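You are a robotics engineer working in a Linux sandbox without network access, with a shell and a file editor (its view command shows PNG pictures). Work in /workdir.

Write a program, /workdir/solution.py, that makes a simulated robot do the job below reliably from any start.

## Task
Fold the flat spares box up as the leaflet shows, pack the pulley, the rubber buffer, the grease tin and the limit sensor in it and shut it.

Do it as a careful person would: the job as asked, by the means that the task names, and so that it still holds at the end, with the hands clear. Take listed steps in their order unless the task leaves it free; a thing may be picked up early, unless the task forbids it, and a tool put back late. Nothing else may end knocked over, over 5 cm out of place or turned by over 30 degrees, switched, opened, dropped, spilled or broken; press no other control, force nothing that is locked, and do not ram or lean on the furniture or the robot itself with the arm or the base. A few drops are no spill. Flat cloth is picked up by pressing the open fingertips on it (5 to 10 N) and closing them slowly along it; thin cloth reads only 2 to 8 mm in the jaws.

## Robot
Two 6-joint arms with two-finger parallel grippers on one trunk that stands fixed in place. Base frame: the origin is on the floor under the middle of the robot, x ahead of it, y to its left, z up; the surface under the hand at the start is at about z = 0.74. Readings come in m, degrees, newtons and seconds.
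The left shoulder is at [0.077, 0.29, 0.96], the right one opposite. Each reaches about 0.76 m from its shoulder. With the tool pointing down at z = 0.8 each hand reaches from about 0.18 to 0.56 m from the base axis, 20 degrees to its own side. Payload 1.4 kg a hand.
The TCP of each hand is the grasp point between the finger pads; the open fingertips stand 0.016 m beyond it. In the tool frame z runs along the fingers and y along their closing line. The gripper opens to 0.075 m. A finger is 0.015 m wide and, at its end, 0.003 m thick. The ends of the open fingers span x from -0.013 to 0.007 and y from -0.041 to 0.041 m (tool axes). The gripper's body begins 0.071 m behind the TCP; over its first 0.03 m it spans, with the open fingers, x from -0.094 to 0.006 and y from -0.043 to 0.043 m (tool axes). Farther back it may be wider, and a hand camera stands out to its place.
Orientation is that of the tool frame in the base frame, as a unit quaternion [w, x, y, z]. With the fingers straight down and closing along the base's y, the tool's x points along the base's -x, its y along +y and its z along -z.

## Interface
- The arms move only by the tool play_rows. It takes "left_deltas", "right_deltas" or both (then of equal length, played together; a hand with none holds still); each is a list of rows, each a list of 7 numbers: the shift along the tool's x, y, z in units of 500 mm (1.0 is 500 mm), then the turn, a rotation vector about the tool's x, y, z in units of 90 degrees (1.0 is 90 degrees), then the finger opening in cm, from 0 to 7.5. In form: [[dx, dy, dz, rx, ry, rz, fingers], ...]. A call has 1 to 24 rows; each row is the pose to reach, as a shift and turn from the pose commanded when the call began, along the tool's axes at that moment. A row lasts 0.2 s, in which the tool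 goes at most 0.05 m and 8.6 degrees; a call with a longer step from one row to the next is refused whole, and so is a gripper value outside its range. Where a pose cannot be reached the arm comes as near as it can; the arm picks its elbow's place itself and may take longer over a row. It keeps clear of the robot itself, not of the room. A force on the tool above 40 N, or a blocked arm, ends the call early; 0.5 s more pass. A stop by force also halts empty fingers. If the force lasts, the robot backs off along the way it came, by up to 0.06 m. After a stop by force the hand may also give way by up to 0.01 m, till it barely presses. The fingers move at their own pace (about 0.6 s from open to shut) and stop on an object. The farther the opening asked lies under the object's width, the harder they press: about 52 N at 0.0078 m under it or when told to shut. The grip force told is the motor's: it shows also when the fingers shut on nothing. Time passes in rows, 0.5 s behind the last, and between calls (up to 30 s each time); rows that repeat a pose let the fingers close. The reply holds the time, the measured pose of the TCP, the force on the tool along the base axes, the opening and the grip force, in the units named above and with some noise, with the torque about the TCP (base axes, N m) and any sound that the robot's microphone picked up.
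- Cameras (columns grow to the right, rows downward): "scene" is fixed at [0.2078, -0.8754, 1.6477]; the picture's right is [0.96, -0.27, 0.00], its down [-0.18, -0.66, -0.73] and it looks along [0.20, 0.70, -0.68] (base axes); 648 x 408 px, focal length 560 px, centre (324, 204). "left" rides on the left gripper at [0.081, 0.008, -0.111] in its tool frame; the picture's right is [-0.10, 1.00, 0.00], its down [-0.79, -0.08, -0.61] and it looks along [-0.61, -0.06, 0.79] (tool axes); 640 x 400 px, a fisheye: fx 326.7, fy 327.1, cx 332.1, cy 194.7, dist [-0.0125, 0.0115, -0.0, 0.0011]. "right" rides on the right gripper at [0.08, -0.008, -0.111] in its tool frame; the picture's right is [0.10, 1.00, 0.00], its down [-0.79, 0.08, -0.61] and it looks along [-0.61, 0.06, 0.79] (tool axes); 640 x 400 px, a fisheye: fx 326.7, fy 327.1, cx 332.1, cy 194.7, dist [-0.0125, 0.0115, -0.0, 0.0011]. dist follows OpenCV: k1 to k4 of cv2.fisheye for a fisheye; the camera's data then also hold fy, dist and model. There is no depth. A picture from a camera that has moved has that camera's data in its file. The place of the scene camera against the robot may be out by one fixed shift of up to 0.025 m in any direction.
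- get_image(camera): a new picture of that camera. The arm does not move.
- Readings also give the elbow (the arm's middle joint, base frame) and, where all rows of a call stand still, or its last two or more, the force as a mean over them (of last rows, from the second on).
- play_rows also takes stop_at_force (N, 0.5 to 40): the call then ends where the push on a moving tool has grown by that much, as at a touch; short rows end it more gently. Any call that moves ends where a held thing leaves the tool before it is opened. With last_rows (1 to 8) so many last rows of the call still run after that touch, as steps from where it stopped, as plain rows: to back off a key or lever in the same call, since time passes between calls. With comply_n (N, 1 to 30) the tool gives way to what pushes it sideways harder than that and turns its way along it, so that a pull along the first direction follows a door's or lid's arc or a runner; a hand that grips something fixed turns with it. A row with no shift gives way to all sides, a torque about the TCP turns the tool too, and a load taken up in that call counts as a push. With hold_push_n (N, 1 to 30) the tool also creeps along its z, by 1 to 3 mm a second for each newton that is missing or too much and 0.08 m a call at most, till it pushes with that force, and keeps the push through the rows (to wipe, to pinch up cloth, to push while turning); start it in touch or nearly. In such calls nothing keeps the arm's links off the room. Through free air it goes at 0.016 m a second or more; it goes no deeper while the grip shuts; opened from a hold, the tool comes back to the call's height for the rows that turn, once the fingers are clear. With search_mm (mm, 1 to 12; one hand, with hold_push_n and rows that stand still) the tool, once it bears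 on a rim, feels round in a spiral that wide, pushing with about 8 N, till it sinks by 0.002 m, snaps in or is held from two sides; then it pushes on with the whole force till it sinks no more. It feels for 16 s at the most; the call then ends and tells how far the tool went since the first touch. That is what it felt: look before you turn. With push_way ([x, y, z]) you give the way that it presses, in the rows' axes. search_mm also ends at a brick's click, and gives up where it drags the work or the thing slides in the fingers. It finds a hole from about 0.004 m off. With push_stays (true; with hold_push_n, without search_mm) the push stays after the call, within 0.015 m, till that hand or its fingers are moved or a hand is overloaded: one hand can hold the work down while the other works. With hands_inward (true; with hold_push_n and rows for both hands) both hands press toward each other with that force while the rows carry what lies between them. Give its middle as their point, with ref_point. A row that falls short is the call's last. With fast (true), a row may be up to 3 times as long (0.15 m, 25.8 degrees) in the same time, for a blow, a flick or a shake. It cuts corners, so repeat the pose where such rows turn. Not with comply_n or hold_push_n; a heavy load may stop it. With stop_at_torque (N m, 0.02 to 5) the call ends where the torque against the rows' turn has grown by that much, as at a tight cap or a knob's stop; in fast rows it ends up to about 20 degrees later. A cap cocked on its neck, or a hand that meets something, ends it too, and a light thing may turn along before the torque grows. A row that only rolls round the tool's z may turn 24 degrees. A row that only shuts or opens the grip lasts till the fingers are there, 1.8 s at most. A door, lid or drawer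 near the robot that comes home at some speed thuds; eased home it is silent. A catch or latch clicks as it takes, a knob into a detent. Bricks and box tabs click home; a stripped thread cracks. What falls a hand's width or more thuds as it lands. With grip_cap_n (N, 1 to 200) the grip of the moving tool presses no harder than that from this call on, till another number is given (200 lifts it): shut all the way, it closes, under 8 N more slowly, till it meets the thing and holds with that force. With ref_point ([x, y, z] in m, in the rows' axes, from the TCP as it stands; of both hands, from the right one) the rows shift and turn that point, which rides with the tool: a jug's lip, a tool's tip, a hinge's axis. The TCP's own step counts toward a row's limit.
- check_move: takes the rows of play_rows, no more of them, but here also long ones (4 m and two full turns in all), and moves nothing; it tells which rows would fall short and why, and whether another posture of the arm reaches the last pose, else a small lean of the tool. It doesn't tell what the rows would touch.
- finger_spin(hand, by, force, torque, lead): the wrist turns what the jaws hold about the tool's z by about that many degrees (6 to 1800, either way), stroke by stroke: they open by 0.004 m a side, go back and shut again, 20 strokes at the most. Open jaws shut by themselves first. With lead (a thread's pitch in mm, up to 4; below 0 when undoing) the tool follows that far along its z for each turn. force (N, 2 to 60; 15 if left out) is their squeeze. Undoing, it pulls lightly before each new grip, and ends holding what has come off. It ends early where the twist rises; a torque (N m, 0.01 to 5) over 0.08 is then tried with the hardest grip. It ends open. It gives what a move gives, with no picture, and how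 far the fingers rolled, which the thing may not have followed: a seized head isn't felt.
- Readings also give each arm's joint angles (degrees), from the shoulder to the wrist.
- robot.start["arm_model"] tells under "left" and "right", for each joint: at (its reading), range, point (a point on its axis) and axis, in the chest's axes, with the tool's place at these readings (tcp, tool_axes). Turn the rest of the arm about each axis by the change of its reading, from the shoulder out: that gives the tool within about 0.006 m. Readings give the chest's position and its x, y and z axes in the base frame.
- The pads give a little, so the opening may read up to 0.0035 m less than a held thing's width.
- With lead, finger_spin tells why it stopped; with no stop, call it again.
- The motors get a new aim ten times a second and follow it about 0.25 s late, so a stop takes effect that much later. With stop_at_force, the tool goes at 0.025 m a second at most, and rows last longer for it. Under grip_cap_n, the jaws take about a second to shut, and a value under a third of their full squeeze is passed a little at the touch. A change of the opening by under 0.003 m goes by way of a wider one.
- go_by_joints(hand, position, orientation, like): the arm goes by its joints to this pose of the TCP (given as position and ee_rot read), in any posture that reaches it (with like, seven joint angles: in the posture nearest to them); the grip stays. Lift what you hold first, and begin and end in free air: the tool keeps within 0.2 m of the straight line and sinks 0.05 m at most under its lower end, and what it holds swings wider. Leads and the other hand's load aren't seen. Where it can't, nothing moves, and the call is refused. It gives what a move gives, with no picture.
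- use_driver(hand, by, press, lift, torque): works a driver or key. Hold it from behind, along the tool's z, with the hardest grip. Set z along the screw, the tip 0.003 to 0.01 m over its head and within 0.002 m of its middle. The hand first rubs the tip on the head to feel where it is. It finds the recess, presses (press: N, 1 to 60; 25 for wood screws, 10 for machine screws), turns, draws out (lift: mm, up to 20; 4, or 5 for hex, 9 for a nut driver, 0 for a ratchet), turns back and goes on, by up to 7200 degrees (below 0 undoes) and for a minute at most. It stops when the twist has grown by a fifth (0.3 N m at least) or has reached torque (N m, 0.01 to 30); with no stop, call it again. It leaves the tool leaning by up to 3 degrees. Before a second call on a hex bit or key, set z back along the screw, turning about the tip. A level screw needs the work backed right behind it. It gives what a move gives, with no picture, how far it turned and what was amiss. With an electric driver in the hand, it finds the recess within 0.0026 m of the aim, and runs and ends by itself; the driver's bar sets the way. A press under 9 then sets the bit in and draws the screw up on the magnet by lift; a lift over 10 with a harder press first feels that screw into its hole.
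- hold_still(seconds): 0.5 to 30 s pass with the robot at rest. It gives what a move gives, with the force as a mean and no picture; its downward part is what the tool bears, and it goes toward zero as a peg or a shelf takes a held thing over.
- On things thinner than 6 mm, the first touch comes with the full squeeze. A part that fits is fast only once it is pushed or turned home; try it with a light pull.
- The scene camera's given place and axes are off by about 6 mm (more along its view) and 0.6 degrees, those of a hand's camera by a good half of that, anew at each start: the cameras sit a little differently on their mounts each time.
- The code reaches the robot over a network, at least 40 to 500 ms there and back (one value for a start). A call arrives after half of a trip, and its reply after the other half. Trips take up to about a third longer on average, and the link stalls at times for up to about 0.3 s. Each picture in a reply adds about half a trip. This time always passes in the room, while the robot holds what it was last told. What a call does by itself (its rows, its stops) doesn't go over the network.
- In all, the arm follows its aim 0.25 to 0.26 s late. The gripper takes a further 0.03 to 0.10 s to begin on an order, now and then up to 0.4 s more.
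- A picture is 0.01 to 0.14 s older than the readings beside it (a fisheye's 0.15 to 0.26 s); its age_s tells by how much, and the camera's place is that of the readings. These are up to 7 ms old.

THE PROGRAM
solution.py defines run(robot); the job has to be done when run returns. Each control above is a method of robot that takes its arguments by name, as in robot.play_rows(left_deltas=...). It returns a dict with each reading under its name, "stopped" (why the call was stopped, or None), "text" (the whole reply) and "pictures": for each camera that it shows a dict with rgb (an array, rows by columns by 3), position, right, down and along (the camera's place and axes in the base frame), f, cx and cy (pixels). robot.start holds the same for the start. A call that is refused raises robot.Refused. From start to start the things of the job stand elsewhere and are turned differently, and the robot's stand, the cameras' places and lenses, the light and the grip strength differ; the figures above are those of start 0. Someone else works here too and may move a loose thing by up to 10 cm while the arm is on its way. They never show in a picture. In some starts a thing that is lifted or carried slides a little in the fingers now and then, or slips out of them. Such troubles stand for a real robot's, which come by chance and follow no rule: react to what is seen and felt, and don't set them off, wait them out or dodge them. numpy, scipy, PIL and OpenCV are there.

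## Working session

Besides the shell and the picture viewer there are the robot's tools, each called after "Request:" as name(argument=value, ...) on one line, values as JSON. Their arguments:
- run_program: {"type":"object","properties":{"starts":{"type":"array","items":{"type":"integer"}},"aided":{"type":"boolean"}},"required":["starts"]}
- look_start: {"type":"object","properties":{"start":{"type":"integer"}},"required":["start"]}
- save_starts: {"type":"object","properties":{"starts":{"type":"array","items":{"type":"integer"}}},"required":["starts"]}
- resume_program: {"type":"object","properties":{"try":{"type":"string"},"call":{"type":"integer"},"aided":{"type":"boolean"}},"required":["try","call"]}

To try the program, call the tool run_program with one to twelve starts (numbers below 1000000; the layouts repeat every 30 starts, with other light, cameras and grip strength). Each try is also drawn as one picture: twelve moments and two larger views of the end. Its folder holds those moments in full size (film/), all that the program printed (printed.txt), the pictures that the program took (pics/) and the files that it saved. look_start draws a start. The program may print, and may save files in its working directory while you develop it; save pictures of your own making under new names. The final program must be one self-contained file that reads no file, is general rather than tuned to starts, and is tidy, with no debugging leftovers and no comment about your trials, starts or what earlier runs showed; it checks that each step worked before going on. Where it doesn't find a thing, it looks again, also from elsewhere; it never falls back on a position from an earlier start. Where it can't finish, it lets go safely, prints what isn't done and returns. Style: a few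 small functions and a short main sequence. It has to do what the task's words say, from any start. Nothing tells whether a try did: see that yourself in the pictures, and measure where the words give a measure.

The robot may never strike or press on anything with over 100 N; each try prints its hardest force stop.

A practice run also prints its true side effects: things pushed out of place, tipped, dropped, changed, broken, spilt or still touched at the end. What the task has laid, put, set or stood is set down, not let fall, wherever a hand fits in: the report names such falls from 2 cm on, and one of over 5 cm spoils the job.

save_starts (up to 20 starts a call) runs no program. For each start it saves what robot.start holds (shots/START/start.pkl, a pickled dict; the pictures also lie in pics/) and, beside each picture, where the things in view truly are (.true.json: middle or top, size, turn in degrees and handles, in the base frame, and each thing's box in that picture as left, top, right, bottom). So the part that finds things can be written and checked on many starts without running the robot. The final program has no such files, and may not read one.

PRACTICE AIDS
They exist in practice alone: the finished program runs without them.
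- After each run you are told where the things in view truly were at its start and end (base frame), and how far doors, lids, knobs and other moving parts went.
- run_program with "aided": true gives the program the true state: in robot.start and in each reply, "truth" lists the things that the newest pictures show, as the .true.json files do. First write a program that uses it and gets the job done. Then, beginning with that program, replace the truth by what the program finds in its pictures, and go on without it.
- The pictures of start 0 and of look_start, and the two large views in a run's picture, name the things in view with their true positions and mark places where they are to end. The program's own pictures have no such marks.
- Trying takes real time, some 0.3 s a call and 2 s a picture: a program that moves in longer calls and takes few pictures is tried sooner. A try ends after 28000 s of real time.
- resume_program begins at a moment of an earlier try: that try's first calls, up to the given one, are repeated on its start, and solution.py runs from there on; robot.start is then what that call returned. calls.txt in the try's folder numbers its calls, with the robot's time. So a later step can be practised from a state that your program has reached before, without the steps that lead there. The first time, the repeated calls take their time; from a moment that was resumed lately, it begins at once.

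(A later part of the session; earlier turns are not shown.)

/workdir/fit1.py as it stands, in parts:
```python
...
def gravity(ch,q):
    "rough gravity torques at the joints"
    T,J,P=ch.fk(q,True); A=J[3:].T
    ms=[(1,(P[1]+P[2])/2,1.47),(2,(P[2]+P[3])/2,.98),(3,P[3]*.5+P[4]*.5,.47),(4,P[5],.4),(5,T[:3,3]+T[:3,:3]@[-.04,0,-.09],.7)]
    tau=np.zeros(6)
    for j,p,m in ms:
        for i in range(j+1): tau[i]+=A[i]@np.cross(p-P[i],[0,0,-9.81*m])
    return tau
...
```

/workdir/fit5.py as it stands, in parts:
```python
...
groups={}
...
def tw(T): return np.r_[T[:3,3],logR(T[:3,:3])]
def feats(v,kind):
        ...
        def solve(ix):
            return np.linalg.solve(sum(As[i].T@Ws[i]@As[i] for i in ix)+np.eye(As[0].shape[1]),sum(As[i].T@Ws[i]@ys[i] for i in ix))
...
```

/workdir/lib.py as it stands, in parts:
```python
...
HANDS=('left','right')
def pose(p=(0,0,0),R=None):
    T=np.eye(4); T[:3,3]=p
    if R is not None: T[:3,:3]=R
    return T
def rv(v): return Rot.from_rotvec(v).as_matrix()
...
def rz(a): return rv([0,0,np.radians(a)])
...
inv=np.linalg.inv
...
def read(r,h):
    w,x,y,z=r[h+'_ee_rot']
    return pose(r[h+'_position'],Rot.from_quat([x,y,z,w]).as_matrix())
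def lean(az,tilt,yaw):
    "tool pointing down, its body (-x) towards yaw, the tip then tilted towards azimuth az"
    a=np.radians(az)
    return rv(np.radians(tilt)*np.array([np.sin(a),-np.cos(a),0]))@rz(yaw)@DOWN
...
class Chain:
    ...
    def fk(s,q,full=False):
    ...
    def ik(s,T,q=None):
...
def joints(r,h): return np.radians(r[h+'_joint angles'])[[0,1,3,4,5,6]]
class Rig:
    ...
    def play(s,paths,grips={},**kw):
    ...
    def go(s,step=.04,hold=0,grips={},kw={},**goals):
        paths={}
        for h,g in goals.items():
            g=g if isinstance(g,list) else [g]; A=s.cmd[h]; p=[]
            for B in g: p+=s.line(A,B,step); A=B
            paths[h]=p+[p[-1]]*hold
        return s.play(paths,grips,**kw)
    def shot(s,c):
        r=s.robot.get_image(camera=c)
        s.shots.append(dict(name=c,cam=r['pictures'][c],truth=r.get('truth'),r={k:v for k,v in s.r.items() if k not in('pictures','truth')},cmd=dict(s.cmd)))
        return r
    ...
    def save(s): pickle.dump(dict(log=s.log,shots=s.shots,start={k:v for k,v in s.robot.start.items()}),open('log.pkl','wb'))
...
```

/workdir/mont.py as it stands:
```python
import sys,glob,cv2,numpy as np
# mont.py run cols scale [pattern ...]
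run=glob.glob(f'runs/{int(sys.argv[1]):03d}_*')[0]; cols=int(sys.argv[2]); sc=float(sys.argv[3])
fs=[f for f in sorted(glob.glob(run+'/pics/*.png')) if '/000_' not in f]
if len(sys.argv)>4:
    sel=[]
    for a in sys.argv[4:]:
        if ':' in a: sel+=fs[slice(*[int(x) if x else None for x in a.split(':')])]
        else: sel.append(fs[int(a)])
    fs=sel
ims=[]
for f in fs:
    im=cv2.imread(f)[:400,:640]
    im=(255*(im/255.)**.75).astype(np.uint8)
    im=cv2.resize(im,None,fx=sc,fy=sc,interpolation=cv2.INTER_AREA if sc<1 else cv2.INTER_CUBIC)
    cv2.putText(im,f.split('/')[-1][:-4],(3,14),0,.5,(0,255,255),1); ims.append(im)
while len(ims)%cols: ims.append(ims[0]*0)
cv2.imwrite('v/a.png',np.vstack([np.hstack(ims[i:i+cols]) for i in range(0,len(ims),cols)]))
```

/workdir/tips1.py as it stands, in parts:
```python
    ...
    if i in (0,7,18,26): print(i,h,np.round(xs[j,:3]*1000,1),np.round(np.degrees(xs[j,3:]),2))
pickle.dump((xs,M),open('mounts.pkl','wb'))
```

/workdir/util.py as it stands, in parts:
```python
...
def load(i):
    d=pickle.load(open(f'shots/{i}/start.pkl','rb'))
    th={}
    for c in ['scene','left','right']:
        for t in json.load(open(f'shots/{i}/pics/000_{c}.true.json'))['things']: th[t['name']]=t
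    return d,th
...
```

```bash
cd /workdir; cat > fit6.py <<'E'
from fit5 import *
xs,M=pickle.load(open('mounts.pkl','rb'))
cal={}
for (run,h),vs in groups.items():
    st=int(run.split('start')[1]); As=[];ys=[];Ws=[]
    for v in vs:
        A,Cm,Jq=feats(v,'cB'); y=tw(inv(Cm)@v['B']@v['C'])
        As.append(A);ys.append(y);Ws.append(inv(inv(v['H'])+Jq@Jq.T*np.radians(.1)**2+np.diag([.0003]*3+[.001]*3)**2))
    H=sum(a.T@w@a for a,w in zip(As,Ws))+np.eye(24); b=sum(a.T@w@y for a,w,y in zip(As,Ws,ys))
    m=xs[st*2+HANDS.index(h)]-xs.mean(0); sc=np.array([.004]*3+[.006]*3); sd=np.array([.0005]*3+[.003]*3)
    H[6:12,6:12]+=np.diag((sc/sd)**2); b[6:12]+=sc*m/sd**2
    x=np.linalg.solve(H,b)
    cal[st,h]=dict(dq=x[:6]*.04,mount=x[6:12]*sc,c=x[12:18]*np.array([0,.002,.003,.02,.03,.03]),t=x[18:21]*.004,r=x[21:]*.01,ch=vs[0]['ch'],B=vs[0]['B'])
    print(st,h,{k:np.round(v*1000,1) for k,v in cal[st,h].items() if k not in('ch','B')})
pickle.dump(cal,open('cal.pkl','wb'))
E
python3 fit6.py
cat > exp.py <<'E'
from lib import *
from fit1 import gravity
from fit2 import true_box
SHORT={'left side':'Lside','right side':'Rside','left front ear':'LFear','right front ear':'RFear','left back ear':'LBear','right back ear':'RBear','front wall':'front','wall top':'top','inner wall':'inner','back wall':'back','lid':'lid','left lid wing':'Lwing','right lid wing':'Rwing','lid flap':'flap'}
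K=np.array([250,300,300,40,12,10.])
def angles(r):
    th={t['name']:t for t in r['truth']}
    s=' '.join(f"{v}={th['flat spares box '+k]['now']:.0f}" for k,v in SHORT.items() if 'flat spares box '+k in th and abs(th['flat spares box '+k]['now'])>1.5)
    b=th.get('flat spares box')
    return s+(f" box {[round(c*1000) for c in b['centre']]} {b['yaw']:.0f} t{b['tilt']}" if b else '')
class Exp(Rig):
    def __init__(s,robot,st):
        super().__init__(robot)
        cal=pickle.load(open('/workdir/cal.pkl','rb')); s.cal={h:cal[st,h] for h in HANDS}
        s.B=s.cal['left']['B']; s.out=open('out.txt','w')
    def base(s,h):
        a=s.cal[h]; p=a['ch'].pt[0]
        return pose(p+a['t'],rv(a['r']))@pose(-p)
    def aim(s,h,p,R,F=(0,0,0),at=(0,0,.016)):
        "tool point at p (box frame), pushing with F -> pose to command"
        a=s.cal[h]; c=a['ch']; T=inv(s.base(h))@s.B@pose(p,R)@pose(-np.array(at))
        q,e=c.ik(T,joints(s.r,h))
        if e>1e-3: print('no ik',h,p,np.degrees(q),e,file=s.out)
        _,J,_=c.fk(q,True); f=s.B[:3,:3]@np.array(F,float)
        tau=J.T@np.r_[f,np.cross(T[:3,:3]@at,f)]
        return c.fk(q-a['dq']-a['c']*gravity(c,q)+tau/K)
    def tip(s,h,at=(0,0,.016)):
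        a=s.cal[h]; c=a['ch']; q=joints(s.r,h)
        T=inv(s.B)@s.base(h)@c.fk(q+a['dq']+a['c']*gravity(c,q))@inv(c.fk(q))@s.at(h)@pose(at)
        return np.round(T[:3,3]*1000,1)
    def say(s,tag,h,at=(0,0,.016)):
        extra=[l for l in s.r['text'].split('\n') if not l.startswith(('t:','left','right','chest'))]
        print(tag,s.tip(h,at),s.r.get(h+'_mean force',s.r[h+'_force']),angles(s.r),*extra,file=s.out,flush=True)
    def resync(s):
        th={t['name']:t for t in s.r['truth']}; b=th.get('flat spares box')
        if b: s.B=pose([*b['centre'][:2],.74],rz(b['yaw']+180))
E
cat > solution.py <<'E'
import sys; sys.path.insert(0,'/workdir')
from exp import *
def run(robot):
    g=Exp(robot,26)
    RR=lean(90,25,0)
    g.go(grips={'left':0,'right':0},right=g.aim('right',(0,-.055,.02),RR),left=g.aim('left',(.135,.03,.04),lean(-90,10,0)),hold=2)
    g.shot('left')
    for f in (0,6,12,18):
        g.go(right=g.aim('right',(0,-.055,.0025),RR,(0,0,-f)),hold=2); g.say(f,'right')
    at=(.005,0,.016)
    RL=lean(-90,10,0)
    g.go(left=g.aim('left',(.126,.03,.005),RL,at=at),hold=2); g.say('over','left',at)
    g.go(left=g.aim('left',(.124,.03,0),RL,(0,0,-4),at),hold=2); g.say('down','left',at)
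    g.go(left=g.aim('left',(.1187,.03,0),RL,(-8,0,-4),at),hold=2); g.say('in','left',at)
    g.shot('left')
    for a in (4,8,14,22,35,50,70):
        t=np.radians(a)
        g.go(left=g.aim('left',(.0715+.047*np.cos(t),.03,.047*np.sin(t)-.001-a/70*.008),RL,(-8*(1-a/80),0,0),at),hold=1); g.say(a,'left',at)
    g.shot('left')
    for x,z in ((.074,.035),(.12,.035),(.058,.035),(.12,.035),(.058,.035),(.043,.024),(.058,.035),(.12,.035)):
        g.go(left=g.aim('left',(x,.03,z),RL,at=at),hold=1); g.say((x,z),'left',at)
    g.shot('left')
    for i in range(3):
        g.r=robot.hold_still(seconds=5); g.say('wait','left')
    g.save()
E
```

```text
18 left {'dq': array([-10.5,   3.1,  -2.9, -76.6, -31. , -34.7]), 'mount': array([-0.5,  0.8,  4.3, -1.2,  1.6,  0. ]), 'c': array([ 0. ,  0.4,  1.1,  8.8, 19.1,  3.9]), 't': array([-16.3,  -0.8,  -0.2]), 'r': array([  5.2, -10.5,   0.7])}
18 right {'dq': array([ -2. ,  -0.4,  -0.3, -37. , -21.9,   5.2]), 'mount': array([-0.4,  3.2,  2.2, -4.3,  1.4, -1.5]), 'c': array([ 0. ,  0.6,  0.7, 12.4, 16.8, -2.6]), 't': array([-6.8, -2.4, -3. ]), 'r': array([ -0.1, -12. ,  -0.1])}
26 left {'dq': array([  1. ,  -4.3,  10.4, -57.3,   5.7, -16.7]), 'mount': array([-4.3,  1.4,  1.7, -1.9,  0.9,  1.1]), 'c': array([ 0. ,  1. ,  0.3, 11.5, 12.3,  0.2]), 't': array([-11. ,  -1.5,  -1.7]), 'r': array([  5.7, -18.1,  -0.1])}
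26 right {'dq': array([  5.3,  -7.8,   3.4,   9.1,  27.4, -50.9]), 'mount': array([-0.1, -2.8,  2. , -2.2,  1.1, -1.9]), 'c': array([ 0. ,  0.7, -0.3, 15.1, 16.8, -9.2]), 't': array([ 1.4,  4.2, -5. ]), 'r': array([ 2.2, -6.6,  0.3])}
7 left {'dq': array([ -6.4, -10.1,   2.1, -33.9, -19.3, -14.5]), 'mount': array([ 1.9,  4. ,  4.8, -4.1,  0.8,  2.3]), 'c': array([ 0. ,  0.5,  0.4,  9.1,  4.7, -0.7]), 't': array([-8.4,  0.1, -5.1]), 'r': array([ 8.6, -7.9,  0.4])}
7 right {'dq': array([ -1.7,   7.6,  -1. , -32.1,  -1.1,   3.5]), 'mount': array([ 2.4,  1.4, -1.7, -1.4,  5.1, -2.5]), 'c': array([ 0. ,  0.6,  0.2, 11.8, 13.5, -2.2]), 't': array([-7.6,  0.8, -4.2]), 'r': array([ -1.3, -22. ,  -0.1])}
```

Request:
run_program(starts=[26], aided=true)

```text
start 26: the program ran to its end; ended at 50 s after 30 calls; force stops 0; side effects: spares box is still touched; picture: runs/007_start26/film.png
truly, at the start (base frame, m): flat spares box middle [0.351, 0.028, 0.741], turned 170.0 degrees; pulley middle [0.55, 0.185, 0.749], turned 179.0 degrees; flat spares box inside top [0.351, 0.027, 0.743], turned 170.0 degrees; rubber buffer middle [0.567, -0.119, 0.749], turned -114.0 degrees; grease tin middle [0.558, 0.03, 0.749], turned -34.0 degrees; limit sensor middle [0.595, 0.126, 0.748], turned 98.0 degrees; flat spares box back wall middle [0.333, -0.07, 0.741], turned to -0.0 degrees (shut 90.0, open 0.0); flat spares box lid middle [0.316, -0.164, 0.741], turned to 0.0 degrees (shut 90.0, open 0.0); flat spares box right lid wing middle [0.232, -0.152, 0.741], turned to 0.0 degrees (shut 90.0, open 0.0); flat spares box right back ear middle [0.24, -0.053, 0.741], turned to 0.0 degrees (shut 90.0, open 0.0); flat spares box left lid wing middle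 [0.399, -0.182, 0.741], turned to 0.0 degrees (shut 90.0, open 0.0); flat spares box left back ear middle [0.427, -0.086, 0.741], turned to 0.0 degrees (shut 90.0, open 0.0); flat spares box inner wall middle [0.378, 0.18, 0.741], turned to 0.0 degrees (shut 90.0, open 0.0); flat spares box wall top middle [0.373, 0.154, 0.741], turned to -0.0 degrees (shut 90.0, open 0.0); flat spares box right front ear middle [0.276, 0.146, 0.741], turned to -0.0 degrees (shut 90.0, open 0.0); flat spares box lid flap middle [0.3, -0.253, 0.741], turned to 0.0 degrees (shut 90.0, open 0.0)
truly, at the end (base frame, m): flat spares box middle [0.351, 0.029, 0.741], turned 170.0 degrees; pulley middle [0.55, 0.185, 0.749], turned 179.0 degrees; flat spares box inside top [0.35, 0.027, 0.743], turned 170.0 degrees; rubber buffer middle [0.567, -0.119, 0.749], turned -114.0 degrees; grease tin middle [0.558, 0.03, 0.749], turned -34.0 degrees; limit sensor middle [0.595, 0.126, 0.748], turned 98.0 degrees; flat spares box back wall middle [0.333, -0.07, 0.741], turned to 0.1 degrees (shut 90.0, open 0.0); flat spares box left side middle [0.444, 0.012, 0.742], turned to 0.8 degrees (shut 90.0, open 0.0); flat spares box left front ear middle [0.462, 0.113, 0.742], turned to -0.0 degrees (shut 90.0, open 0.0); flat spares box left back ear middle [0.427, -0.086, 0.742], turned to 0.1 degrees (shut 90.0, open 0.0); flat spares box right back ear middle [0.24, -0.053, 0.742], turned to 0.1 degrees (shut 90.0, open 0.0); flat spares box right side middle [0.257, 0.045, 0.742], turned to 0.1 degrees (shut 90.0, open 0.0); flat spares box lid middle [0.317, -0.164, 0.742], turned to -0.1 degrees (shut 90.0, open 0.0); flat spares box front wall middle [0.368, 0.127, 0.742], turned to -0.0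 degrees (shut 90.0, open 0.0); flat spares box left lid wing middle [0.4, -0.181, 0.742], turned to -0.0 degrees (shut 90.0, open 0.0); flat spares box right lid wing middle [0.233, -0.152, 0.742], turned to -0.0 degrees (shut 90.0, open 0.0)
truly, parts that move: flat spares box back wall turns from 90 (shut) to 0 (open) degrees: -0 at the start, -0 to 0.1 on the way, 0.1 at the end; flat spares box lid turns from 90 (shut) to 0 (open) degrees: 0 at the start, -0.1 to 0 on the way, -0.1 at the end; flat spares box right lid wing turns from 90 (shut) to 0 (open) degrees: 0 at the start, 0 to 0 on the way, -0 at the end; flat spares box right back ear turns from 90 (shut) to 0 (open) degrees: 0 at the start, 0 to 0.1 on the way, 0.1 at the end; flat spares box left lid wing turns from 90 (shut) to 0 (open) degrees: 0 at the start, 0 to 0 on the way, -0 at the end; flat spares box left back ear turns from 90 (shut) to 0 (open) degrees: 0 at the start, 0 to 0.1 on the way, 0.1 at the end; flat spares box inner wall turns from 90 (shut) to 0 (open) degrees: 0 at the start, 0 to 0 on the way, -0 at the end; flat spares box wall top turns from 90 (shut) to 0 (open) degrees: -0 at the start, -0 to -0 on the way, -0 at the end
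```

```bash
cd /workdir; cat runs/007*/out.txt; python3 mont.py 7 2 0.8
```

```text
no ik left (0.135, 0.03, 0.04) [26.2029 77.4072 24.2472 75.5248 79.6421 16.4426] 0.0102306543453374
0 [  0.8 -57.    3.1] [-0.25, -0.53, 3.2]  box [351, 28, 741] 170 t0
6 [  1.  -59.8  -0.2] [-0.92, 0.2, 5.43]  box [351, 28, 741] 170 t0
12 [  1.3 -61.   -1.2] [-3.39, -0.9, 11.32]  box [351, 28, 741] 170 t0
18 [  1.  -61.4  -2.3] [-1.89, -0.93, 17.81]  box [351, 28, 741] 170 t0
no ik left (0.126, 0.03, 0.005) [26.3737 86.3254 13.7841 77.3409 79.6548 16.5439] 0.0023537636359658625
over [124.   32.9   8.1] [-2.95, 1.23, 2.36]  box [351, 28, 741] 170 t0
down [124.6  32.4  -2. ] [0.77, 0.22, 2.31]  box [351, 28, 741] 170 t0
in [129.   29.5   3.2] [5.48, 2.74, 15.27]  box [351, 28, 741] 170 t0
4 [119.9  31.9  -1.7] [0.9, 3.1, 0.0]  box [351, 28, 741] 170 t0
8 [120.   31.5   1. ] [5.6, 0.7, 0.1] Lside=3 box [351, 28, 741] 170 t0
14 [120.6  31.4   2.1] [8.7, 0.5, -4.6] Lside=3 box [351, 28, 741] 170 t0
22 [111.9  29.5   9.6] [-6.2, 2.4, -0.9]  box [351, 29, 741] 170 t0
35 [100.2  28.3  18.7] [11.7, -5.3, -2.8]  box [351, 29, 741] 170 t0
50 [92.7 28.7 27.1] [12.0, -5.2, -2.1]  box [351, 29, 741] 170 t0
70 [82.7 29.6 33.6] [11.9, -5.2, -1.8]  box [351, 29, 741] 170 t0
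(0.074, 0.035) [71.2 30.4 33.1] [11.6, -5.3, -2.2]  box [351, 29, 741] 170 t0
(0.12, 0.035) [118.6  28.   30.1] [5.8, -3.6, -4.5]  box [351, 29, 741] 170 t0
(0.058, 0.035) [57.  30.  37.7] [-7.7, 4.4, 0.7]  box [351, 29, 741] 170 t0
(0.12, 0.035) [130.   25.9  41.8] [-1.9, -0.3, 2.8]  box [351, 29, 741] 170 t0
(0.058, 0.035) [52.6 31.8 33.1] [-1.2, 1.2, -0.7]  box [351, 29, 741] 170 t0
(0.043, 0.024) [40.4 31.5 22.3] [9.2, -4.1, -3.2]  box [351, 29, 741] 170 t0
(0.058, 0.035) [59.9 28.3 36.9] [-10.5, 4.2, 2.0]  box [351, 29, 741] 170 t0
(0.12, 0.035) [116.5  29.2  31.3] [2.9, -2.6, -3.9]  box [351, 29, 741] 170 t0
wait [121.7  29.3  33.9] [3.25, -2.11, -2.42]  box [351, 29, 741] 170 t0
wait [121.8  29.3  34.3] [2.58, -1.66, -2.05]  box [351, 29, 741] 170 t0
wait [122.2  29.4  34.7] [2.0, -1.27, -1.72]  box [351, 29, 741] 170 t0
```

View /workdir/v/a.png

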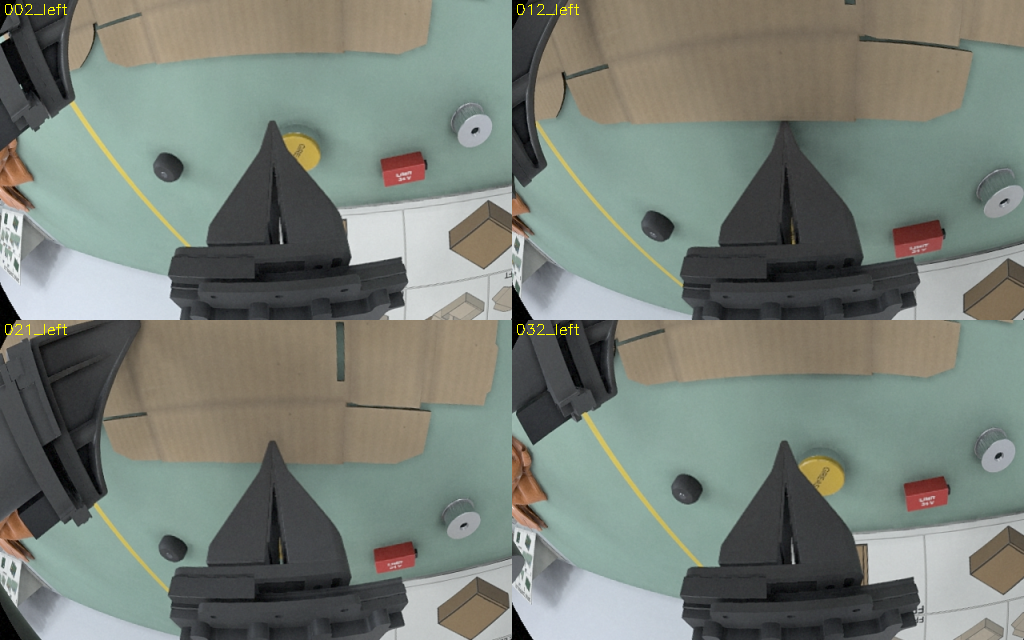

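```bash
cd /workdir; cat > solution.py <<'E'
import sys; sys.path.insert(0,'/workdir')
from exp import *
def run(robot):
    g=Exp(robot,26)
    RL=lean(-70,40,0)
    g.go(right=pose([.27,-.36,.9],DOWN))
    g.go(grips={'left':0},left=g.aim('left',(0,-.235,.03),RL),hold=2)
    g.go(left=g.aim('left',(0,-.235,.0025),RL,(0,0,-18)),hold=2); g.say('hold','left')
    ye=-.3051; yh=-.2666; L=yh-ye
    def flap():
        return [t['now'] for t in g.r['truth'] if t['name'].endswith('flap')][0]
    for tilt,N in ((8,8),(8,14),(25,8),(45,8)):
        R=lean(90,tilt,0); at=(0,-.0375,.016)
        g.go(grips={'right':7.5},right=[g.aim('right',(0,ye-.012,.03),R,at=at),g.aim('right',(0,ye-.008,.008),R,at=at)],hold=2)
        g.go(right=g.aim('right',(0,ye-.006,0),R,(0,0,-4),at),hold=2); g.say(('down',tilt,N),'right',at)
        g.go(right=g.aim('right',(0,ye,0),R,(0,N,-3),at),hold=2); g.shot('right'); g.say('in','right',at)
        for a in (0,4,8,14,22):
            t=np.radians(a)
            g.go(right=g.aim('right',(0,yh-L*np.cos(t),L*np.sin(t)),R,(0,N,1),at),hold=1); g.say(a,'right',at)
        if flap()>12: break
    for a in (35,50,70):
        t=np.radians(a)
        g.go(right=g.aim('right',(0,yh-(L-.008)*np.cos(t),(L-.008)*np.sin(t)),R,at=at),hold=1); g.say(a,'right',at)
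    g.shot('right')
    g.go(right=g.aim('right',(0,ye-.01,.02),R,at=at),hold=1); g.say('off','right',at)
    g.shot('right')
    for i in range(2):
        g.r=robot.hold_still(seconds=5); g.say('wait','right')
    g.save()
E
```

```text
(no output)
```

Request:
run_program(starts=[26], aided=true)

```text
start 26: the program ran to its end; ended at 57 s after 38 calls; force stops 0; side effects: spares box lid is still touched; picture: runs/008_start26/film.png
truly, at the start (base frame, m): flat spares box middle [0.351, 0.028, 0.741], turned 170.0 degrees; pulley middle [0.55, 0.185, 0.749], turned 179.0 degrees; flat spares box inside top [0.351, 0.027, 0.743], turned 170.0 degrees; rubber buffer middle [0.567, -0.119, 0.749], turned -114.0 degrees; grease tin middle [0.558, 0.03, 0.749], turned -34.0 degrees; limit sensor middle [0.595, 0.126, 0.748], turned 98.0 degrees; flat spares box back wall middle [0.333, -0.07, 0.741], turned to -0.0 degrees (shut 90.0, open 0.0); flat spares box lid middle [0.316, -0.164, 0.741], turned to 0.0 degrees (shut 90.0, open 0.0); flat spares box right lid wing middle [0.232, -0.152, 0.741], turned to 0.0 degrees (shut 90.0, open 0.0); flat spares box right back ear middle [0.24, -0.053, 0.741], turned to 0.0 degrees (shut 90.0, open 0.0); flat spares box left lid wing middle [0.399, -0.182, 0.741], turned to 0.0 degrees (shut 90.0, open 0.0); flat spares box left back ear middle [0.427, -0.086, 0.741], turned to 0.0 degrees (shut 90.0, open 0.0); flat spares box inner wall middle [0.378, 0.18, 0.741], turned to 0.0 degrees (shut 90.0, open 0.0); flat spares box wall top middle [0.373, 0.154, 0.741], turned to -0.0 degrees (shut 90.0, open 0.0); flat spares box right front ear middle [0.276, 0.146, 0.741], turned to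 -0.0 degrees (shut 90.0, open 0.0); flat spares box lid flap middle [0.3, -0.253, 0.741], turned to 0.0 degrees (shut 90.0, open 0.0)
truly, at the end (base frame, m): flat spares box middle [0.354, 0.019, 0.742], turned 170.0 degrees; pulley middle [0.55, 0.185, 0.749], turned 179.0 degrees; flat spares box inside top [0.353, 0.017, 0.743], turned 170.0 degrees; rubber buffer middle [0.567, -0.119, 0.749], turned -114.0 degrees; grease tin middle [0.558, 0.03, 0.749], turned -34.0 degrees; limit sensor middle [0.595, 0.126, 0.748], turned 98.0 degrees; flat spares box lid middle [0.32, -0.174, 0.741], turned to 0.0 degrees (shut 90.0, open 0.0); flat spares box lid flap middle [0.304, -0.263, 0.742], turned to 3.2 degrees (shut 90.0, open 0.0); flat spares box right lid wing middle [0.235, -0.162, 0.741], turned to 0.2 degrees (shut 90.0, open 0.0); flat spares box left lid wing middle [0.403, -0.191, 0.742], turned to 0.4 degrees (shut 90.0, open 0.0); flat spares box back wall middle [0.336, -0.08, 0.741], turned to -0.1 degrees (shut 90.0, open 0.0); flat spares box right back ear middle [0.243, -0.063, 0.742], turned to -0.0 degrees (shut 90.0, open 0.0); flat spares box left back ear middle [0.43, -0.096, 0.742], turned to 0.1 degrees (shut 90.0, open 0.0); flat spares box right side middle [0.26, 0.035, 0.742], turned to 0.0 degrees (shut 90.0, open 0.0); flat spares box left side middle [0.447, 0.002, 0.742], turned to 0.0 degrees (shut 90.0, open 0.0); flat spares box front wall middle [0.371, 0.117, 0.742], turned to 0.0 degrees (shut 90.0, open 0.0)
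truly, parts that move: flat spares box back wall turns from 90 (shut) to 0 (open) degrees: -0 at the start, -0.1 to -0 on the way, -0.1 at the end; flat spares box lid turns from 90 (shut) to 0 (open) degrees: 0 at the start, 0 to 0.1 on the way, 0 at the end; flat spares box right lid wing turns from 90 (shut) to 0 (open) degrees: 0 at the start, 0 to 0.2 on the way, 0.2 at the end; flat spares box right back ear turns from 90 (shut) to 0 (open) degrees: 0 at the start, 0 to 0 on the way, -0 at the end; flat spares box left lid wing turns from 90 (shut) to 0 (open) degrees: 0 at the start, 0 to 0.4 on the way, 0.4 at the end; flat spares box left back ear turns from 90 (shut) to 0 (open) degrees: 0 at the start, 0 to 0.1 on the way, 0.1 at the end; flat spares box inner wall turns from 90 (shut) to 0 (open) degrees: 0 at the start, 0 to 0 on the way, 0 at the end; flat spares box wall top turns from 90 (shut) to 0 (open) degrees: -0 at the start, -0 to -0 on the way, -0 at the end
```

```bash
cd /workdir; cat runs/008*/out.txt; python3 mont.py 8 3 0.8
```

```text
hold [  -2.4 -230.4   -3.3] [-3.05, 8.87, 22.95]  box [353, 20, 742] 170 t0
('down', 8, 8) [  -0.3 -313.9    0.3] [-0.35, -0.66, 2.98]  box [353, 19, 742] 170 t0
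in [  -2.7 -302.4    1.2] [-4.93, -9.4, 4.39]  box [353, 19, 742] 170 t0
0 [  -3.3 -302.5    1.3] [2.4, -7.6, 2.6]  box [353, 19, 742] 170 t0
4 [  -2.6 -302.1    1.8] [1.6, -8.5, -5.8]  box [353, 19, 742] 170 t0
8 [  -3.2 -300.8    4.4] [-0.4, -8.6, -5.0]  box [353, 19, 742] 170 t0
14 [  -3.7 -298.5    8.3] [-1.0, -6.7, -6.4]  box [353, 19, 742] 170 t0
22 [  -3.9 -295.4   14.3] [-1.1, -7.3, -5.4]  box [353, 19, 742] 170 t0
('down', 8, 14) [  -1.7 -310.7    0.4] [-0.73, -0.87, 2.74]  box [353, 19, 742] 170 t0
in [  -3.  -300.     1.8] [-3.96, -16.91, 4.6]  box [353, 19, 742] 170 t0
0 [  -2.9 -300.1    1.8] [-1.6, -15.8, 2.5]  box [354, 19, 742] 170 t0
4 [  -2.6 -300.     2.6] [-2.2, -14.2, -4.2]  box [354, 19, 742] 170 t0
8 [  -3.3 -298.9    5.1] [1.5, -13.0, -7.2]  box [354, 19, 742] 170 t0
14 [  -4.4 -296.4    9.3] [-0.2, -13.0, -7.5]  box [354, 19, 742] 170 t0
22 [  -4.9 -293.6   14.5] [0.6, -11.9, -6.4]  box [354, 19, 742] 170 t0
('down', 25, 8) [  -0.3 -313.3   -0.3] [-0.55, -0.39, 2.86]  box [354, 19, 742] 170 t0
in [  -1.1 -310.1   -0.2] [-1.82, -12.51, 7.38]  box [354, 19, 742] 170 t0
0 [  -1. -310.   -0.] [-4.2, -12.0, 4.7]  box [354, 19, 742] 170 t0
4 [  -0.9 -310.     0.5] [-1.7, -12.7, -1.7]  box [354, 19, 742] 170 t0
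8 [  -0.7 -310.     3.5] [-1.1, -10.8, -3.7] flap=4 box [354, 19, 742] 170 t0
14 [  -0.9 -309.2    7.1] [2.0, -10.6, -3.9] flap=10 box [354, 19, 742] 170 t0
22 [  -0.8 -308.1   12.1] [-1.3, -10.2, -5.5] flap=17 box [354, 19, 742] 170 t0
35 [  -0.5 -308.1   13.1] [-0.8, -7.4, -5.6] flap=19 box [354, 19, 742] 170 t0
50 [   0.4 -288.8   21.4] [0.2, -0.1, -4.3] flap=3 box [354, 19, 742] 170 t0
70 [   1.2 -280.8   26.4] [2.8, -3.3, -4.7] flap=3 box [354, 19, 742] 170 t0
off [   3.1 -316.6   21. ] [-1.9, 0.6, 3.1] flap=3 box [354, 19, 742] 170 t0
wait [   2.9 -282.5   36.4] [-1.83, 0.68, 2.0] flap=3 box [354, 19, 742] 170 t0
wait [   2.8 -282.4   36.4] [-1.6, 0.65, 1.63] flap=3 box [354, 19, 742] 170 t0
```

View /workdir/v/a.png

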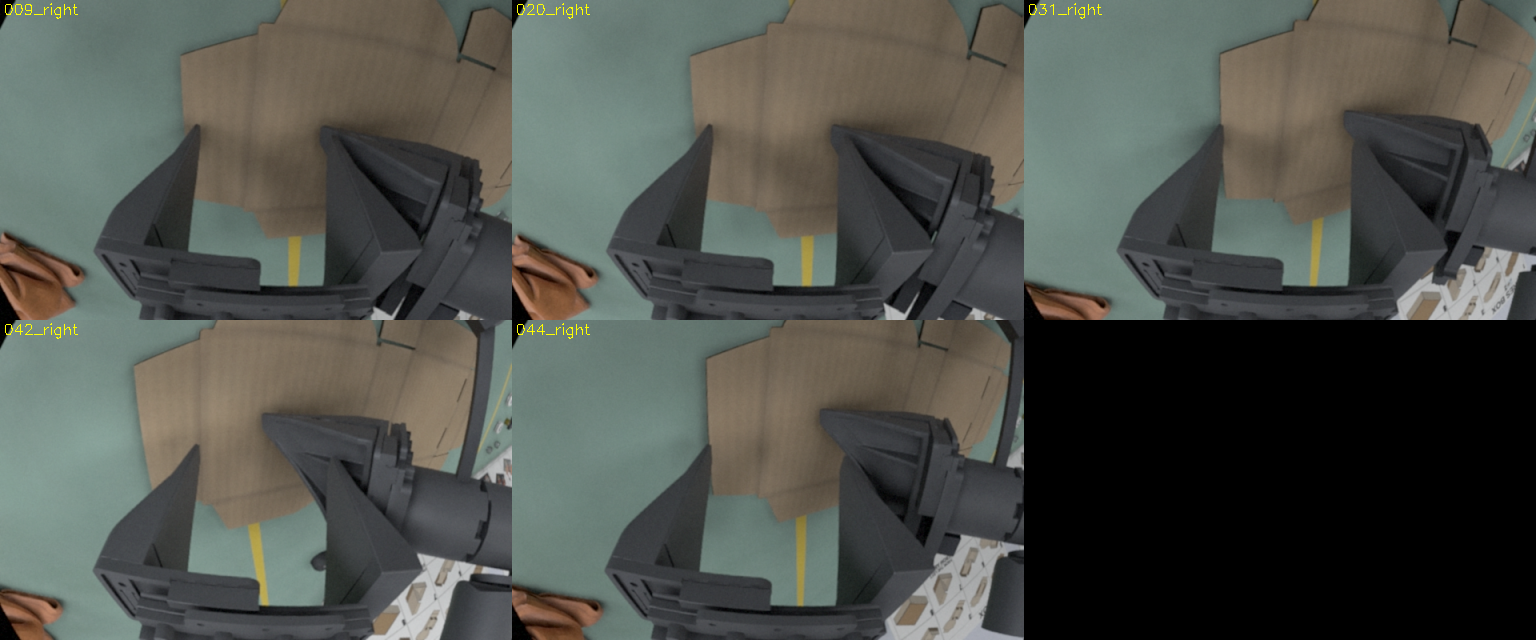

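```bash
cd /workdir; cat > solution.py <<'E'
import sys; sys.path.insert(0,'/workdir')
from exp import *
def run(robot):
    g=Exp(robot,7)
    RL=lean(-80,35,0)
    g.go(right=pose([.27,-.3,.9],DOWN))
    g.go(grips={'left':0},left=g.aim('left',(0,-.19,.03),RL),hold=2)
    g.go(left=g.aim('left',(0,-.19,.0025),RL,(0,0,-20)),hold=2); g.say('hold','left'); g.resync()
    ye=-.3051; yh=-.2666; L=yh-ye
    def flap():
        return [t['now'] for t in g.r['truth'] if t['name'].endswith('flap')][0]
    N=10
    R=lean(90,25,0); at=(0,-.0375,.016)
    g.go(grips={'right':7.5},right=[g.aim('right',(0,ye-.014,.03),R,at=at),g.aim('right',(0,ye-.010,.008),R,at=at)],hold=2)
    g.go(right=g.aim('right',(0,ye-.008,0),R,(0,0,-4),at),hold=2); g.say('down','right',at)
    g.go(right=g.aim('right',(0,ye,0),R,(0,N,-3),at),hold=2); g.shot('right'); g.say('in','right',at)
    for a in (4,10,20,30,40):
        t=np.radians(a)
        g.go(right=g.aim('right',(0,yh-L*np.cos(t),L*np.sin(t)),R,(0,N*np.cos(t),3-N*np.sin(t)),at),hold=1); g.say(a,'right',at)
    g.shot('right')
    g.go(right=g.aim('right',(0,ye-.02,.02),R,at=at),hold=1); g.say('off','right',at)
    at=(0,.003,.016); R=lean(90,15,0)
    g.go(grips={'right':0},right=g.aim('right',(0,ye-.02,.02),R,at=at),hold=2)
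    g.go(right=g.aim('right',(0,ye-.01,.002),R,at=at),hold=1); g.say('low','right',at)
    g.go(right=g.aim('right',(0,ye+.007,.002),R,at=at),hold=1); g.say('under','right',at)
    r=.029
    def P(a): 
        t=np.radians(a); return g.aim('right',(0,yh-r*np.cos(t),max(.002,r*np.sin(t))),R,at=at)
    for top in (45,70,95,120,145,165):
        arc=[P(a) for a in np.arange(5,top+1,5)]
        g.play({'right':arc+arc[-1:]*2}); g.say(('top',top),'right',at)
        if top==120: g.shot('right')
        g.play({'right':arc[::-2]+[P(5)]}); g.say('back','right',at)
    g.shot('right')
    for i in range(3):
        g.r=robot.hold_still(seconds=8); g.say('wait','right')
    g.save()
E
```

```text
(no output)
```

Request:
run_program(starts=[7], aided=true)

```text
start 7: the program ran to its end; ended at 115 s after 37 calls; force stops 0; side effects: spares box lid is still touched; picture: runs/009_start7/film.png
truly, at the start (base frame, m): flat spares box middle [0.352, 0.1, 0.741], turned 174.0 degrees; pulley middle [0.607, 0.163, 0.749], turned -166.0 degrees; flat spares box inside top [0.352, 0.099, 0.743], turned 174.0 degrees; rubber buffer middle [0.526, 0.173, 0.749], turned -25.0 degrees; grease tin middle [0.549, -0.06, 0.749], turned 99.0 degrees; limit sensor middle [0.546, -0.153, 0.748], turned -179.0 degrees; flat spares box front wall middle [0.362, 0.2, 0.741], turned to -0.0 degrees (shut 90.0, open 0.0); flat spares box wall top middle [0.365, 0.227, 0.741], turned to -0.0 degrees (shut 90.0, open 0.0); flat spares box inner wall middle [0.367, 0.253, 0.741], turned to 0.0 degrees (shut 90.0, open 0.0); flat spares box left front ear middle [0.457, 0.193, 0.741], turned to -0.0 degrees (shut 90.0, open 0.0); flat spares box right front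 ear middle [0.268, 0.212, 0.741], turned to -0.0 degrees (shut 90.0, open 0.0); flat spares box left side middle [0.446, 0.091, 0.741], turned to -0.0 degrees (shut 90.0, open 0.0); flat spares box right side middle [0.257, 0.11, 0.741], turned to -0.0 degrees (shut 90.0, open 0.0); white guide roller middle [0.375, 0.39, 0.746], turned -90.0 degrees; white guide roller middle [0.45, 0.39, 0.746], turned -90.0 degrees; flat spares box back wall middle [0.342, 0.0, 0.741], turned to -0.0 degrees (shut 90.0, open 0.0)
truly, at the end (base frame, m): flat spares box middle [0.352, 0.098, 0.742], turned 174.0 degrees; pulley middle [0.607, 0.163, 0.749], turned -166.0 degrees; flat spares box inside top [0.351, 0.096, 0.743], turned 174.0 degrees; rubber buffer middle [0.526, 0.173, 0.749], turned -25.0 degrees; grease tin middle [0.549, -0.06, 0.749], turned 99.0 degrees; limit sensor middle [0.546, -0.153, 0.748], turned -179.0 degrees; flat spares box lid flap middle [0.323, -0.187, 0.741], turned to 0.1 degrees (shut 90.0, open 0.0); flat spares box lid middle [0.332, -0.097, 0.741], turned to 0.1 degrees (shut 90.0, open 0.0); flat spares box back wall middle [0.342, -0.002, 0.741], turned to -0.1 degrees (shut 90.0, open 0.0); flat spares box right lid wing middle [0.248, -0.091, 0.742], turned to 0.4 degrees (shut 90.0, open 0.0); flat spares box left lid wing middle [0.417, -0.108, 0.742], turned to 0.2 degrees (shut 90.0, open 0.0); flat spares box right back ear middle [0.247, 0.008, 0.742], turned to -0.0 degrees (shut 90.0, open 0.0); flat spares box left back ear middle [0.436, -0.011, 0.742], turned to -0.0 degrees (shut 90.0, open 0.0); flat spares box right side middle [0.257, 0.107, 0.742], turned to 0.0 degrees (shut 90.0, open 0.0); flat spares box left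 side middle [0.446, 0.088, 0.742], turned to -0.0 degrees (shut 90.0, open 0.0); flat spares box front wall middle [0.362, 0.197, 0.742], turned to 0.0 degrees (shut 90.0, open 0.0)
truly, parts that move: flat spares box front wall turns from 90 (shut) to 0 (open) degrees: -0 at the start, -0 to -0 on the way, 0 at the end; flat spares box wall top turns from 90 (shut) to 0 (open) degrees: -0 at the start, -0 to -0 on the way, -0 at the end; flat spares box inner wall turns from 90 (shut) to 0 (open) degrees: 0 at the start, 0 to 0 on the way, 0 at the end; flat spares box left front ear turns from 90 (shut) to 0 (open) degrees: -0 at the start, -0 to -0 on the way, -0 at the end; flat spares box right front ear turns from 90 (shut) to 0 (open) degrees: -0 at the start, -0 to -0 on the way, -0 at the end; flat spares box left side turns from 90 (shut) to 0 (open) degrees: -0 at the start, -0 to -0 on the way, -0 at the end; flat spares box right side turns from 90 (shut) to 0 (open) degrees: -0 at the start, -0 to -0 on the way, 0 at the end; flat spares box back wall turns from 90 (shut) to 0 (open) degrees: -0 at the start, -0.1 to -0 on the way, -0.1 at the end
```

```bash
cd /workdir; cat runs/009*/out.txt; python3 mont.py 9 2 0.8
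```

```text
hold [ -10.4 -174.5   -7. ] [-1.83, 12.69, 30.48]  box [352, 100, 742] 174 t0
down [   0.2 -314.6   -1.3] [0.01, -1.03, 2.67]  box [352, 100, 742] 174 t0
in [  -6.1 -281.6    7.9] [-0.42, -0.52, 0.26]  box [352, 100, 742] 174 t0
4 [  -4.3 -277.5   12.5] [2.2, -0.1, -2.5]  box [352, 100, 742] 174 t0
10 [  -5.3 -276.7   15.9] [0.6, -0.1, -4.0]  box [352, 100, 742] 174 t0
20 [  -4.4 -275.4   23. ] [0.9, -1.2, -3.4]  box [352, 100, 742] 174 t0
30 [  -3.5 -275.5   27.6] [4.7, -0.5, -2.3]  box [352, 100, 742] 174 t0
40 [  -3.  -276.1   29.1] [-0.1, -0.4, -4.8]  box [352, 100, 742] 174 t0
off [   0.2 -322.9   19.6] [4.1, 0.4, -2.6]  box [352, 100, 742] 174 t0
low [  -2.6 -314.7    5.6] [-0.1, -0.2, 2.7]  box [352, 100, 742] 174 t0
under [  -2.5 -297.3    4.9] [-4.3, -1.3, 2.0]  box [352, 99, 742] 174 t0
('top', 45) [  -0.6 -286.5   20.1] [0.55, -1.03, -4.05]  box [352, 99, 742] 174 t0
back [  -1.7 -293.5    5.3] [-0.6, 0.3, 3.2]  box [352, 99, 742] 174 t0
('top', 70) [  -0.  -277.1   26.3] [0.69, -0.76, -4.17]  box [352, 99, 742] 174 t0
back [  -1.  -294.2    3.5] [0.0, 1.0, 3.4]  box [352, 99, 742] 174 t0
('top', 95) [  -1.2 -263.2   29.4] [-1.36, -0.98, -1.88]  box [352, 99, 742] 174 t0
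back [  -0.8 -293.9    5.4] [0.6, -0.4, 3.0]  box [352, 99, 742] 174 t0
('top', 120) [  -2.6 -252.5   27.5] [-4.38, -1.69, 2.07]  box [352, 99, 742] 174 t0
back [  -0.9 -294.6    4.4] [-4.0, 1.3, 3.8]  box [352, 99, 742] 174 t0
('top', 145) [  -3.  -243.1   18.2] [-4.88, -2.16, 1.97]  box [352, 99, 742] 174 t0
back [  -0.9 -294.9    5.1] [-0.5, 0.0, 3.6]  box [352, 98, 742] 174 t0
('top', 165) [  -1.6 -238.3    9.3] [-0.51, -0.99, 3.22]  box [352, 98, 742] 174 t0
back [  -0.6 -296.3    4.7] [-0.6, 0.8, 2.2]  box [352, 98, 742] 174 t0
wait [  -0.8 -299.2    2.7] [-0.94, 0.45, 2.52]  box [352, 98, 742] 174 t0
wait [  -0.9 -299.3    2.5] [-1.04, 0.33, 1.88]  box [352, 98, 742] 174 t0
wait [  -1.  -299.3    2.4] [-0.89, 0.2, 1.45]  box [352, 98, 742] 174 t0
```

View /workdir/v/a.png

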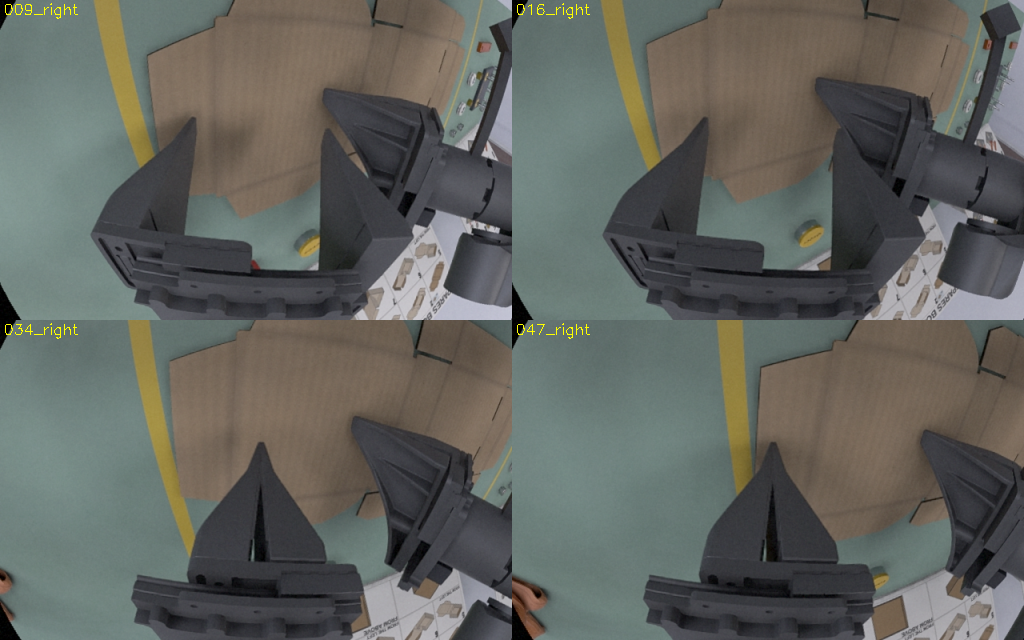

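```bash
cd /workdir; python3 - <<'E'
s=open('solution.py').read()
s=s.replace("""    g.go(left=g.aim('left',(0,-.19,.0025),RL,(0,0,-20)),hold=2)""","""    g.go(left=g.aim('left',(0,-.19,.0),RL),hold=2)
    g.go(left=g.aim('left',(0,-.19,.0025),RL,(0,0,-18)),hold=2,step=.01)""")
s=s.replace("g.aim('right',(0,ye-.008,0),R,(0,0,-4),at)","g.aim('right',(0,ye-.008,-.003),R,at=at)")
s=s.replace("g.go(right=g.aim('right',(0,ye,0),R,(0,N,-3),at),hold=2)","g.go(right=g.aim('right',(0,ye+.018,-.003),R,at=at),hold=2,step=.006)")
s=s.replace("""(0,yh-L*np.cos(t),L*np.sin(t)),R,(0,N*np.cos(t),3-N*np.sin(t)),at)""","""(0,yh-L*np.cos(t)+.018*np.cos(t),L*np.sin(t)+.002-.004*np.sin(t)),R,at=at)""")
s=s.replace("for a in (4,10,20,30,40):","for a in (0,5,10,20,30,40):")
s=s.replace("    at=(0,.003,.016)","    if flap()<8: return\n    at=(0,.003,.016)")
s=s.replace("(0,ye-.01,.002)","(0,ye-.01,-.001)").replace("(0,ye+.007,.002)","(0,ye+.007,-.001)").replace("max(.002,r*np.sin(t))","max(.001,r*np.sin(t)-.002)")
open('solution.py','w').write(s)
E
```

```text
(no output)
```

Request:
run_program(starts=[7], aided=true)

```text
start 7: the program ran to its end; ended at 28 s after 16 calls; force stops 0; side effects: spares box lid is still touched; picture: runs/010_start7/film.png
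truly, at the start (base frame, m): flat spares box middle [0.352, 0.1, 0.741], turned 174.0 degrees; pulley middle [0.607, 0.163, 0.749], turned -166.0 degrees; flat spares box inside top [0.352, 0.099, 0.743], turned 174.0 degrees; rubber buffer middle [0.526, 0.173, 0.749], turned -25.0 degrees; grease tin middle [0.549, -0.06, 0.749], turned 99.0 degrees; limit sensor middle [0.546, -0.153, 0.748], turned -179.0 degrees; flat spares box front wall middle [0.362, 0.2, 0.741], turned to -0.0 degrees (shut 90.0, open 0.0); flat spares box wall top middle [0.365, 0.227, 0.741], turned to -0.0 degrees (shut 90.0, open 0.0); flat spares box inner wall middle [0.367, 0.253, 0.741], turned to 0.0 degrees (shut 90.0, open 0.0); flat spares box left front ear middle [0.457, 0.193, 0.741], turned to -0.0 degrees (shut 90.0, open 0.0); flat spares box right front ear middle [0.268, 0.212, 0.741], turned to -0.0 degrees (shut 90.0, open 0.0); flat spares box left side middle [0.446, 0.091, 0.741], turned to -0.0 degrees (shut 90.0, open 0.0); flat spares box right side middle [0.257, 0.11, 0.741], turned to -0.0 degrees (shut 90.0, open 0.0); white guide roller middle [0.375, 0.39, 0.746], turned -90.0 degrees; white guide roller middle [0.45, 0.39, 0.746], turned -90.0 degrees; flat spares box back wall middle [0.342, 0.0, 0.741], turned to -0.0 degrees (shut 90.0, open 0.0)
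truly, at the end (base frame, m): flat spares box middle [0.353, 0.097, 0.742], turned 174.0 degrees; pulley middle [0.607, 0.163, 0.749], turned -166.0 degrees; flat spares box inside top [0.352, 0.095, 0.743], turned 174.0 degrees; rubber buffer middle [0.526, 0.173, 0.749], turned -25.0 degrees; grease tin middle [0.549, -0.06, 0.749], turned 99.0 degrees; limit sensor middle [0.546, -0.153, 0.748], turned -179.0 degrees; flat spares box lid middle [0.334, -0.098, 0.741], turned to 0.1 degrees (shut 90.0, open 0.0); flat spares box lid flap middle [0.325, -0.188, 0.741], turned to 0.1 degrees (shut 90.0, open 0.0); flat spares box back wall middle [0.343, -0.003, 0.741], turned to -0.1 degrees (shut 90.0, open 0.0); flat spares box right lid wing middle [0.249, -0.092, 0.741], turned to 0.1 degrees (shut 90.0, open 0.0); flat spares box left lid wing middle [0.418, -0.109, 0.741], turned to 0.1 degrees (shut 90.0, open 0.0); flat spares box right back ear middle [0.248, 0.007, 0.742], turned to 0.0 degrees (shut 90.0, open 0.0); flat spares box left back ear middle [0.437, -0.012, 0.742], turned to -0.0 degrees (shut 90.0, open 0.0); flat spares box right side middle [0.258, 0.106, 0.741], turned to 0.0 degrees (shut 90.0, open 0.0); flat spares box left side middle [0.447, 0.087, 0.742], turned to 0.0 degrees (shut 90.0, open 0.0); flat spares box front wall middle [0.362, 0.196, 0.742], turned to 0.0 degrees (shut 90.0, open 0.0)
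truly, parts that move: flat spares box front wall turns from 90 (shut) to 0 (open) degrees: -0 at the start, -0 to -0 on the way, 0 at the end; flat spares box wall top turns from 90 (shut) to 0 (open) degrees: -0 at the start, -0 to -0 on the way, -0 at the end; flat spares box inner wall turns from 90 (shut) to 0 (open) degrees: 0 at the start, 0 to 0 on the way, 0 at the end; flat spares box left front ear turns from 90 (shut) to 0 (open) degrees: -0 at the start, -0 to -0 on the way, -0 at the end; flat spares box right front ear turns from 90 (shut) to 0 (open) degrees: -0 at the start, -0 to -0 on the way, -0 at the end; flat spares box left side turns from 90 (shut) to 0 (open) degrees: -0 at the start, -0 to -0 on the way, 0 at the end; flat spares box right side turns from 90 (shut) to 0 (open) degrees: -0 at the start, -0 to -0 on the way, 0 at the end; flat spares box back wall turns from 90 (shut) to 0 (open) degrees: -0 at the start, -0.1 to -0 on the way, -0.1 at the end
```

```bash
cd /workdir; cat runs/010*/out.txt; python3 mont.py 10 2 0.8
```

```text
hold [  -4.6 -185.    -3.2] [-4.95, 5.27, 19.69]  box [353, 97, 742] 174 t0
down [  -4.1 -315.7   -2.3] [0.0, -1.22, 5.4]  box [353, 97, 742] 174 t0
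in [  -4.5 -313.    -2.6] [-3.09, -12.64, 16.07]  box [353, 97, 742] 174 t0
0 [  -3.2 -303.    -0.9] [1.3, -4.6, 0.5]  box [353, 97, 742] 174 t0
5 [  -2.6 -291.5    3.8] [0.8, -1.2, -3.7]  box [353, 97, 742] 174 t0
10 [  -0.3 -288.7    6.7] [0.7, -1.0, -3.8]  box [353, 97, 742] 174 t0
20 [   0.8 -287.9   11.1] [-0.5, -1.0, -3.5]  box [353, 97, 742] 174 t0
30 [   1.2 -285.7   16.6] [0.0, -0.9, -4.1]  box [353, 97, 742] 174 t0
40 [   0.  -283.5   22.2] [0.6, -0.2, -4.1]  box [353, 97, 742] 174 t0
off [   0.3 -325.7   20. ] [4.6, -0.5, -2.5]  box [353, 97, 742] 174 t0
```

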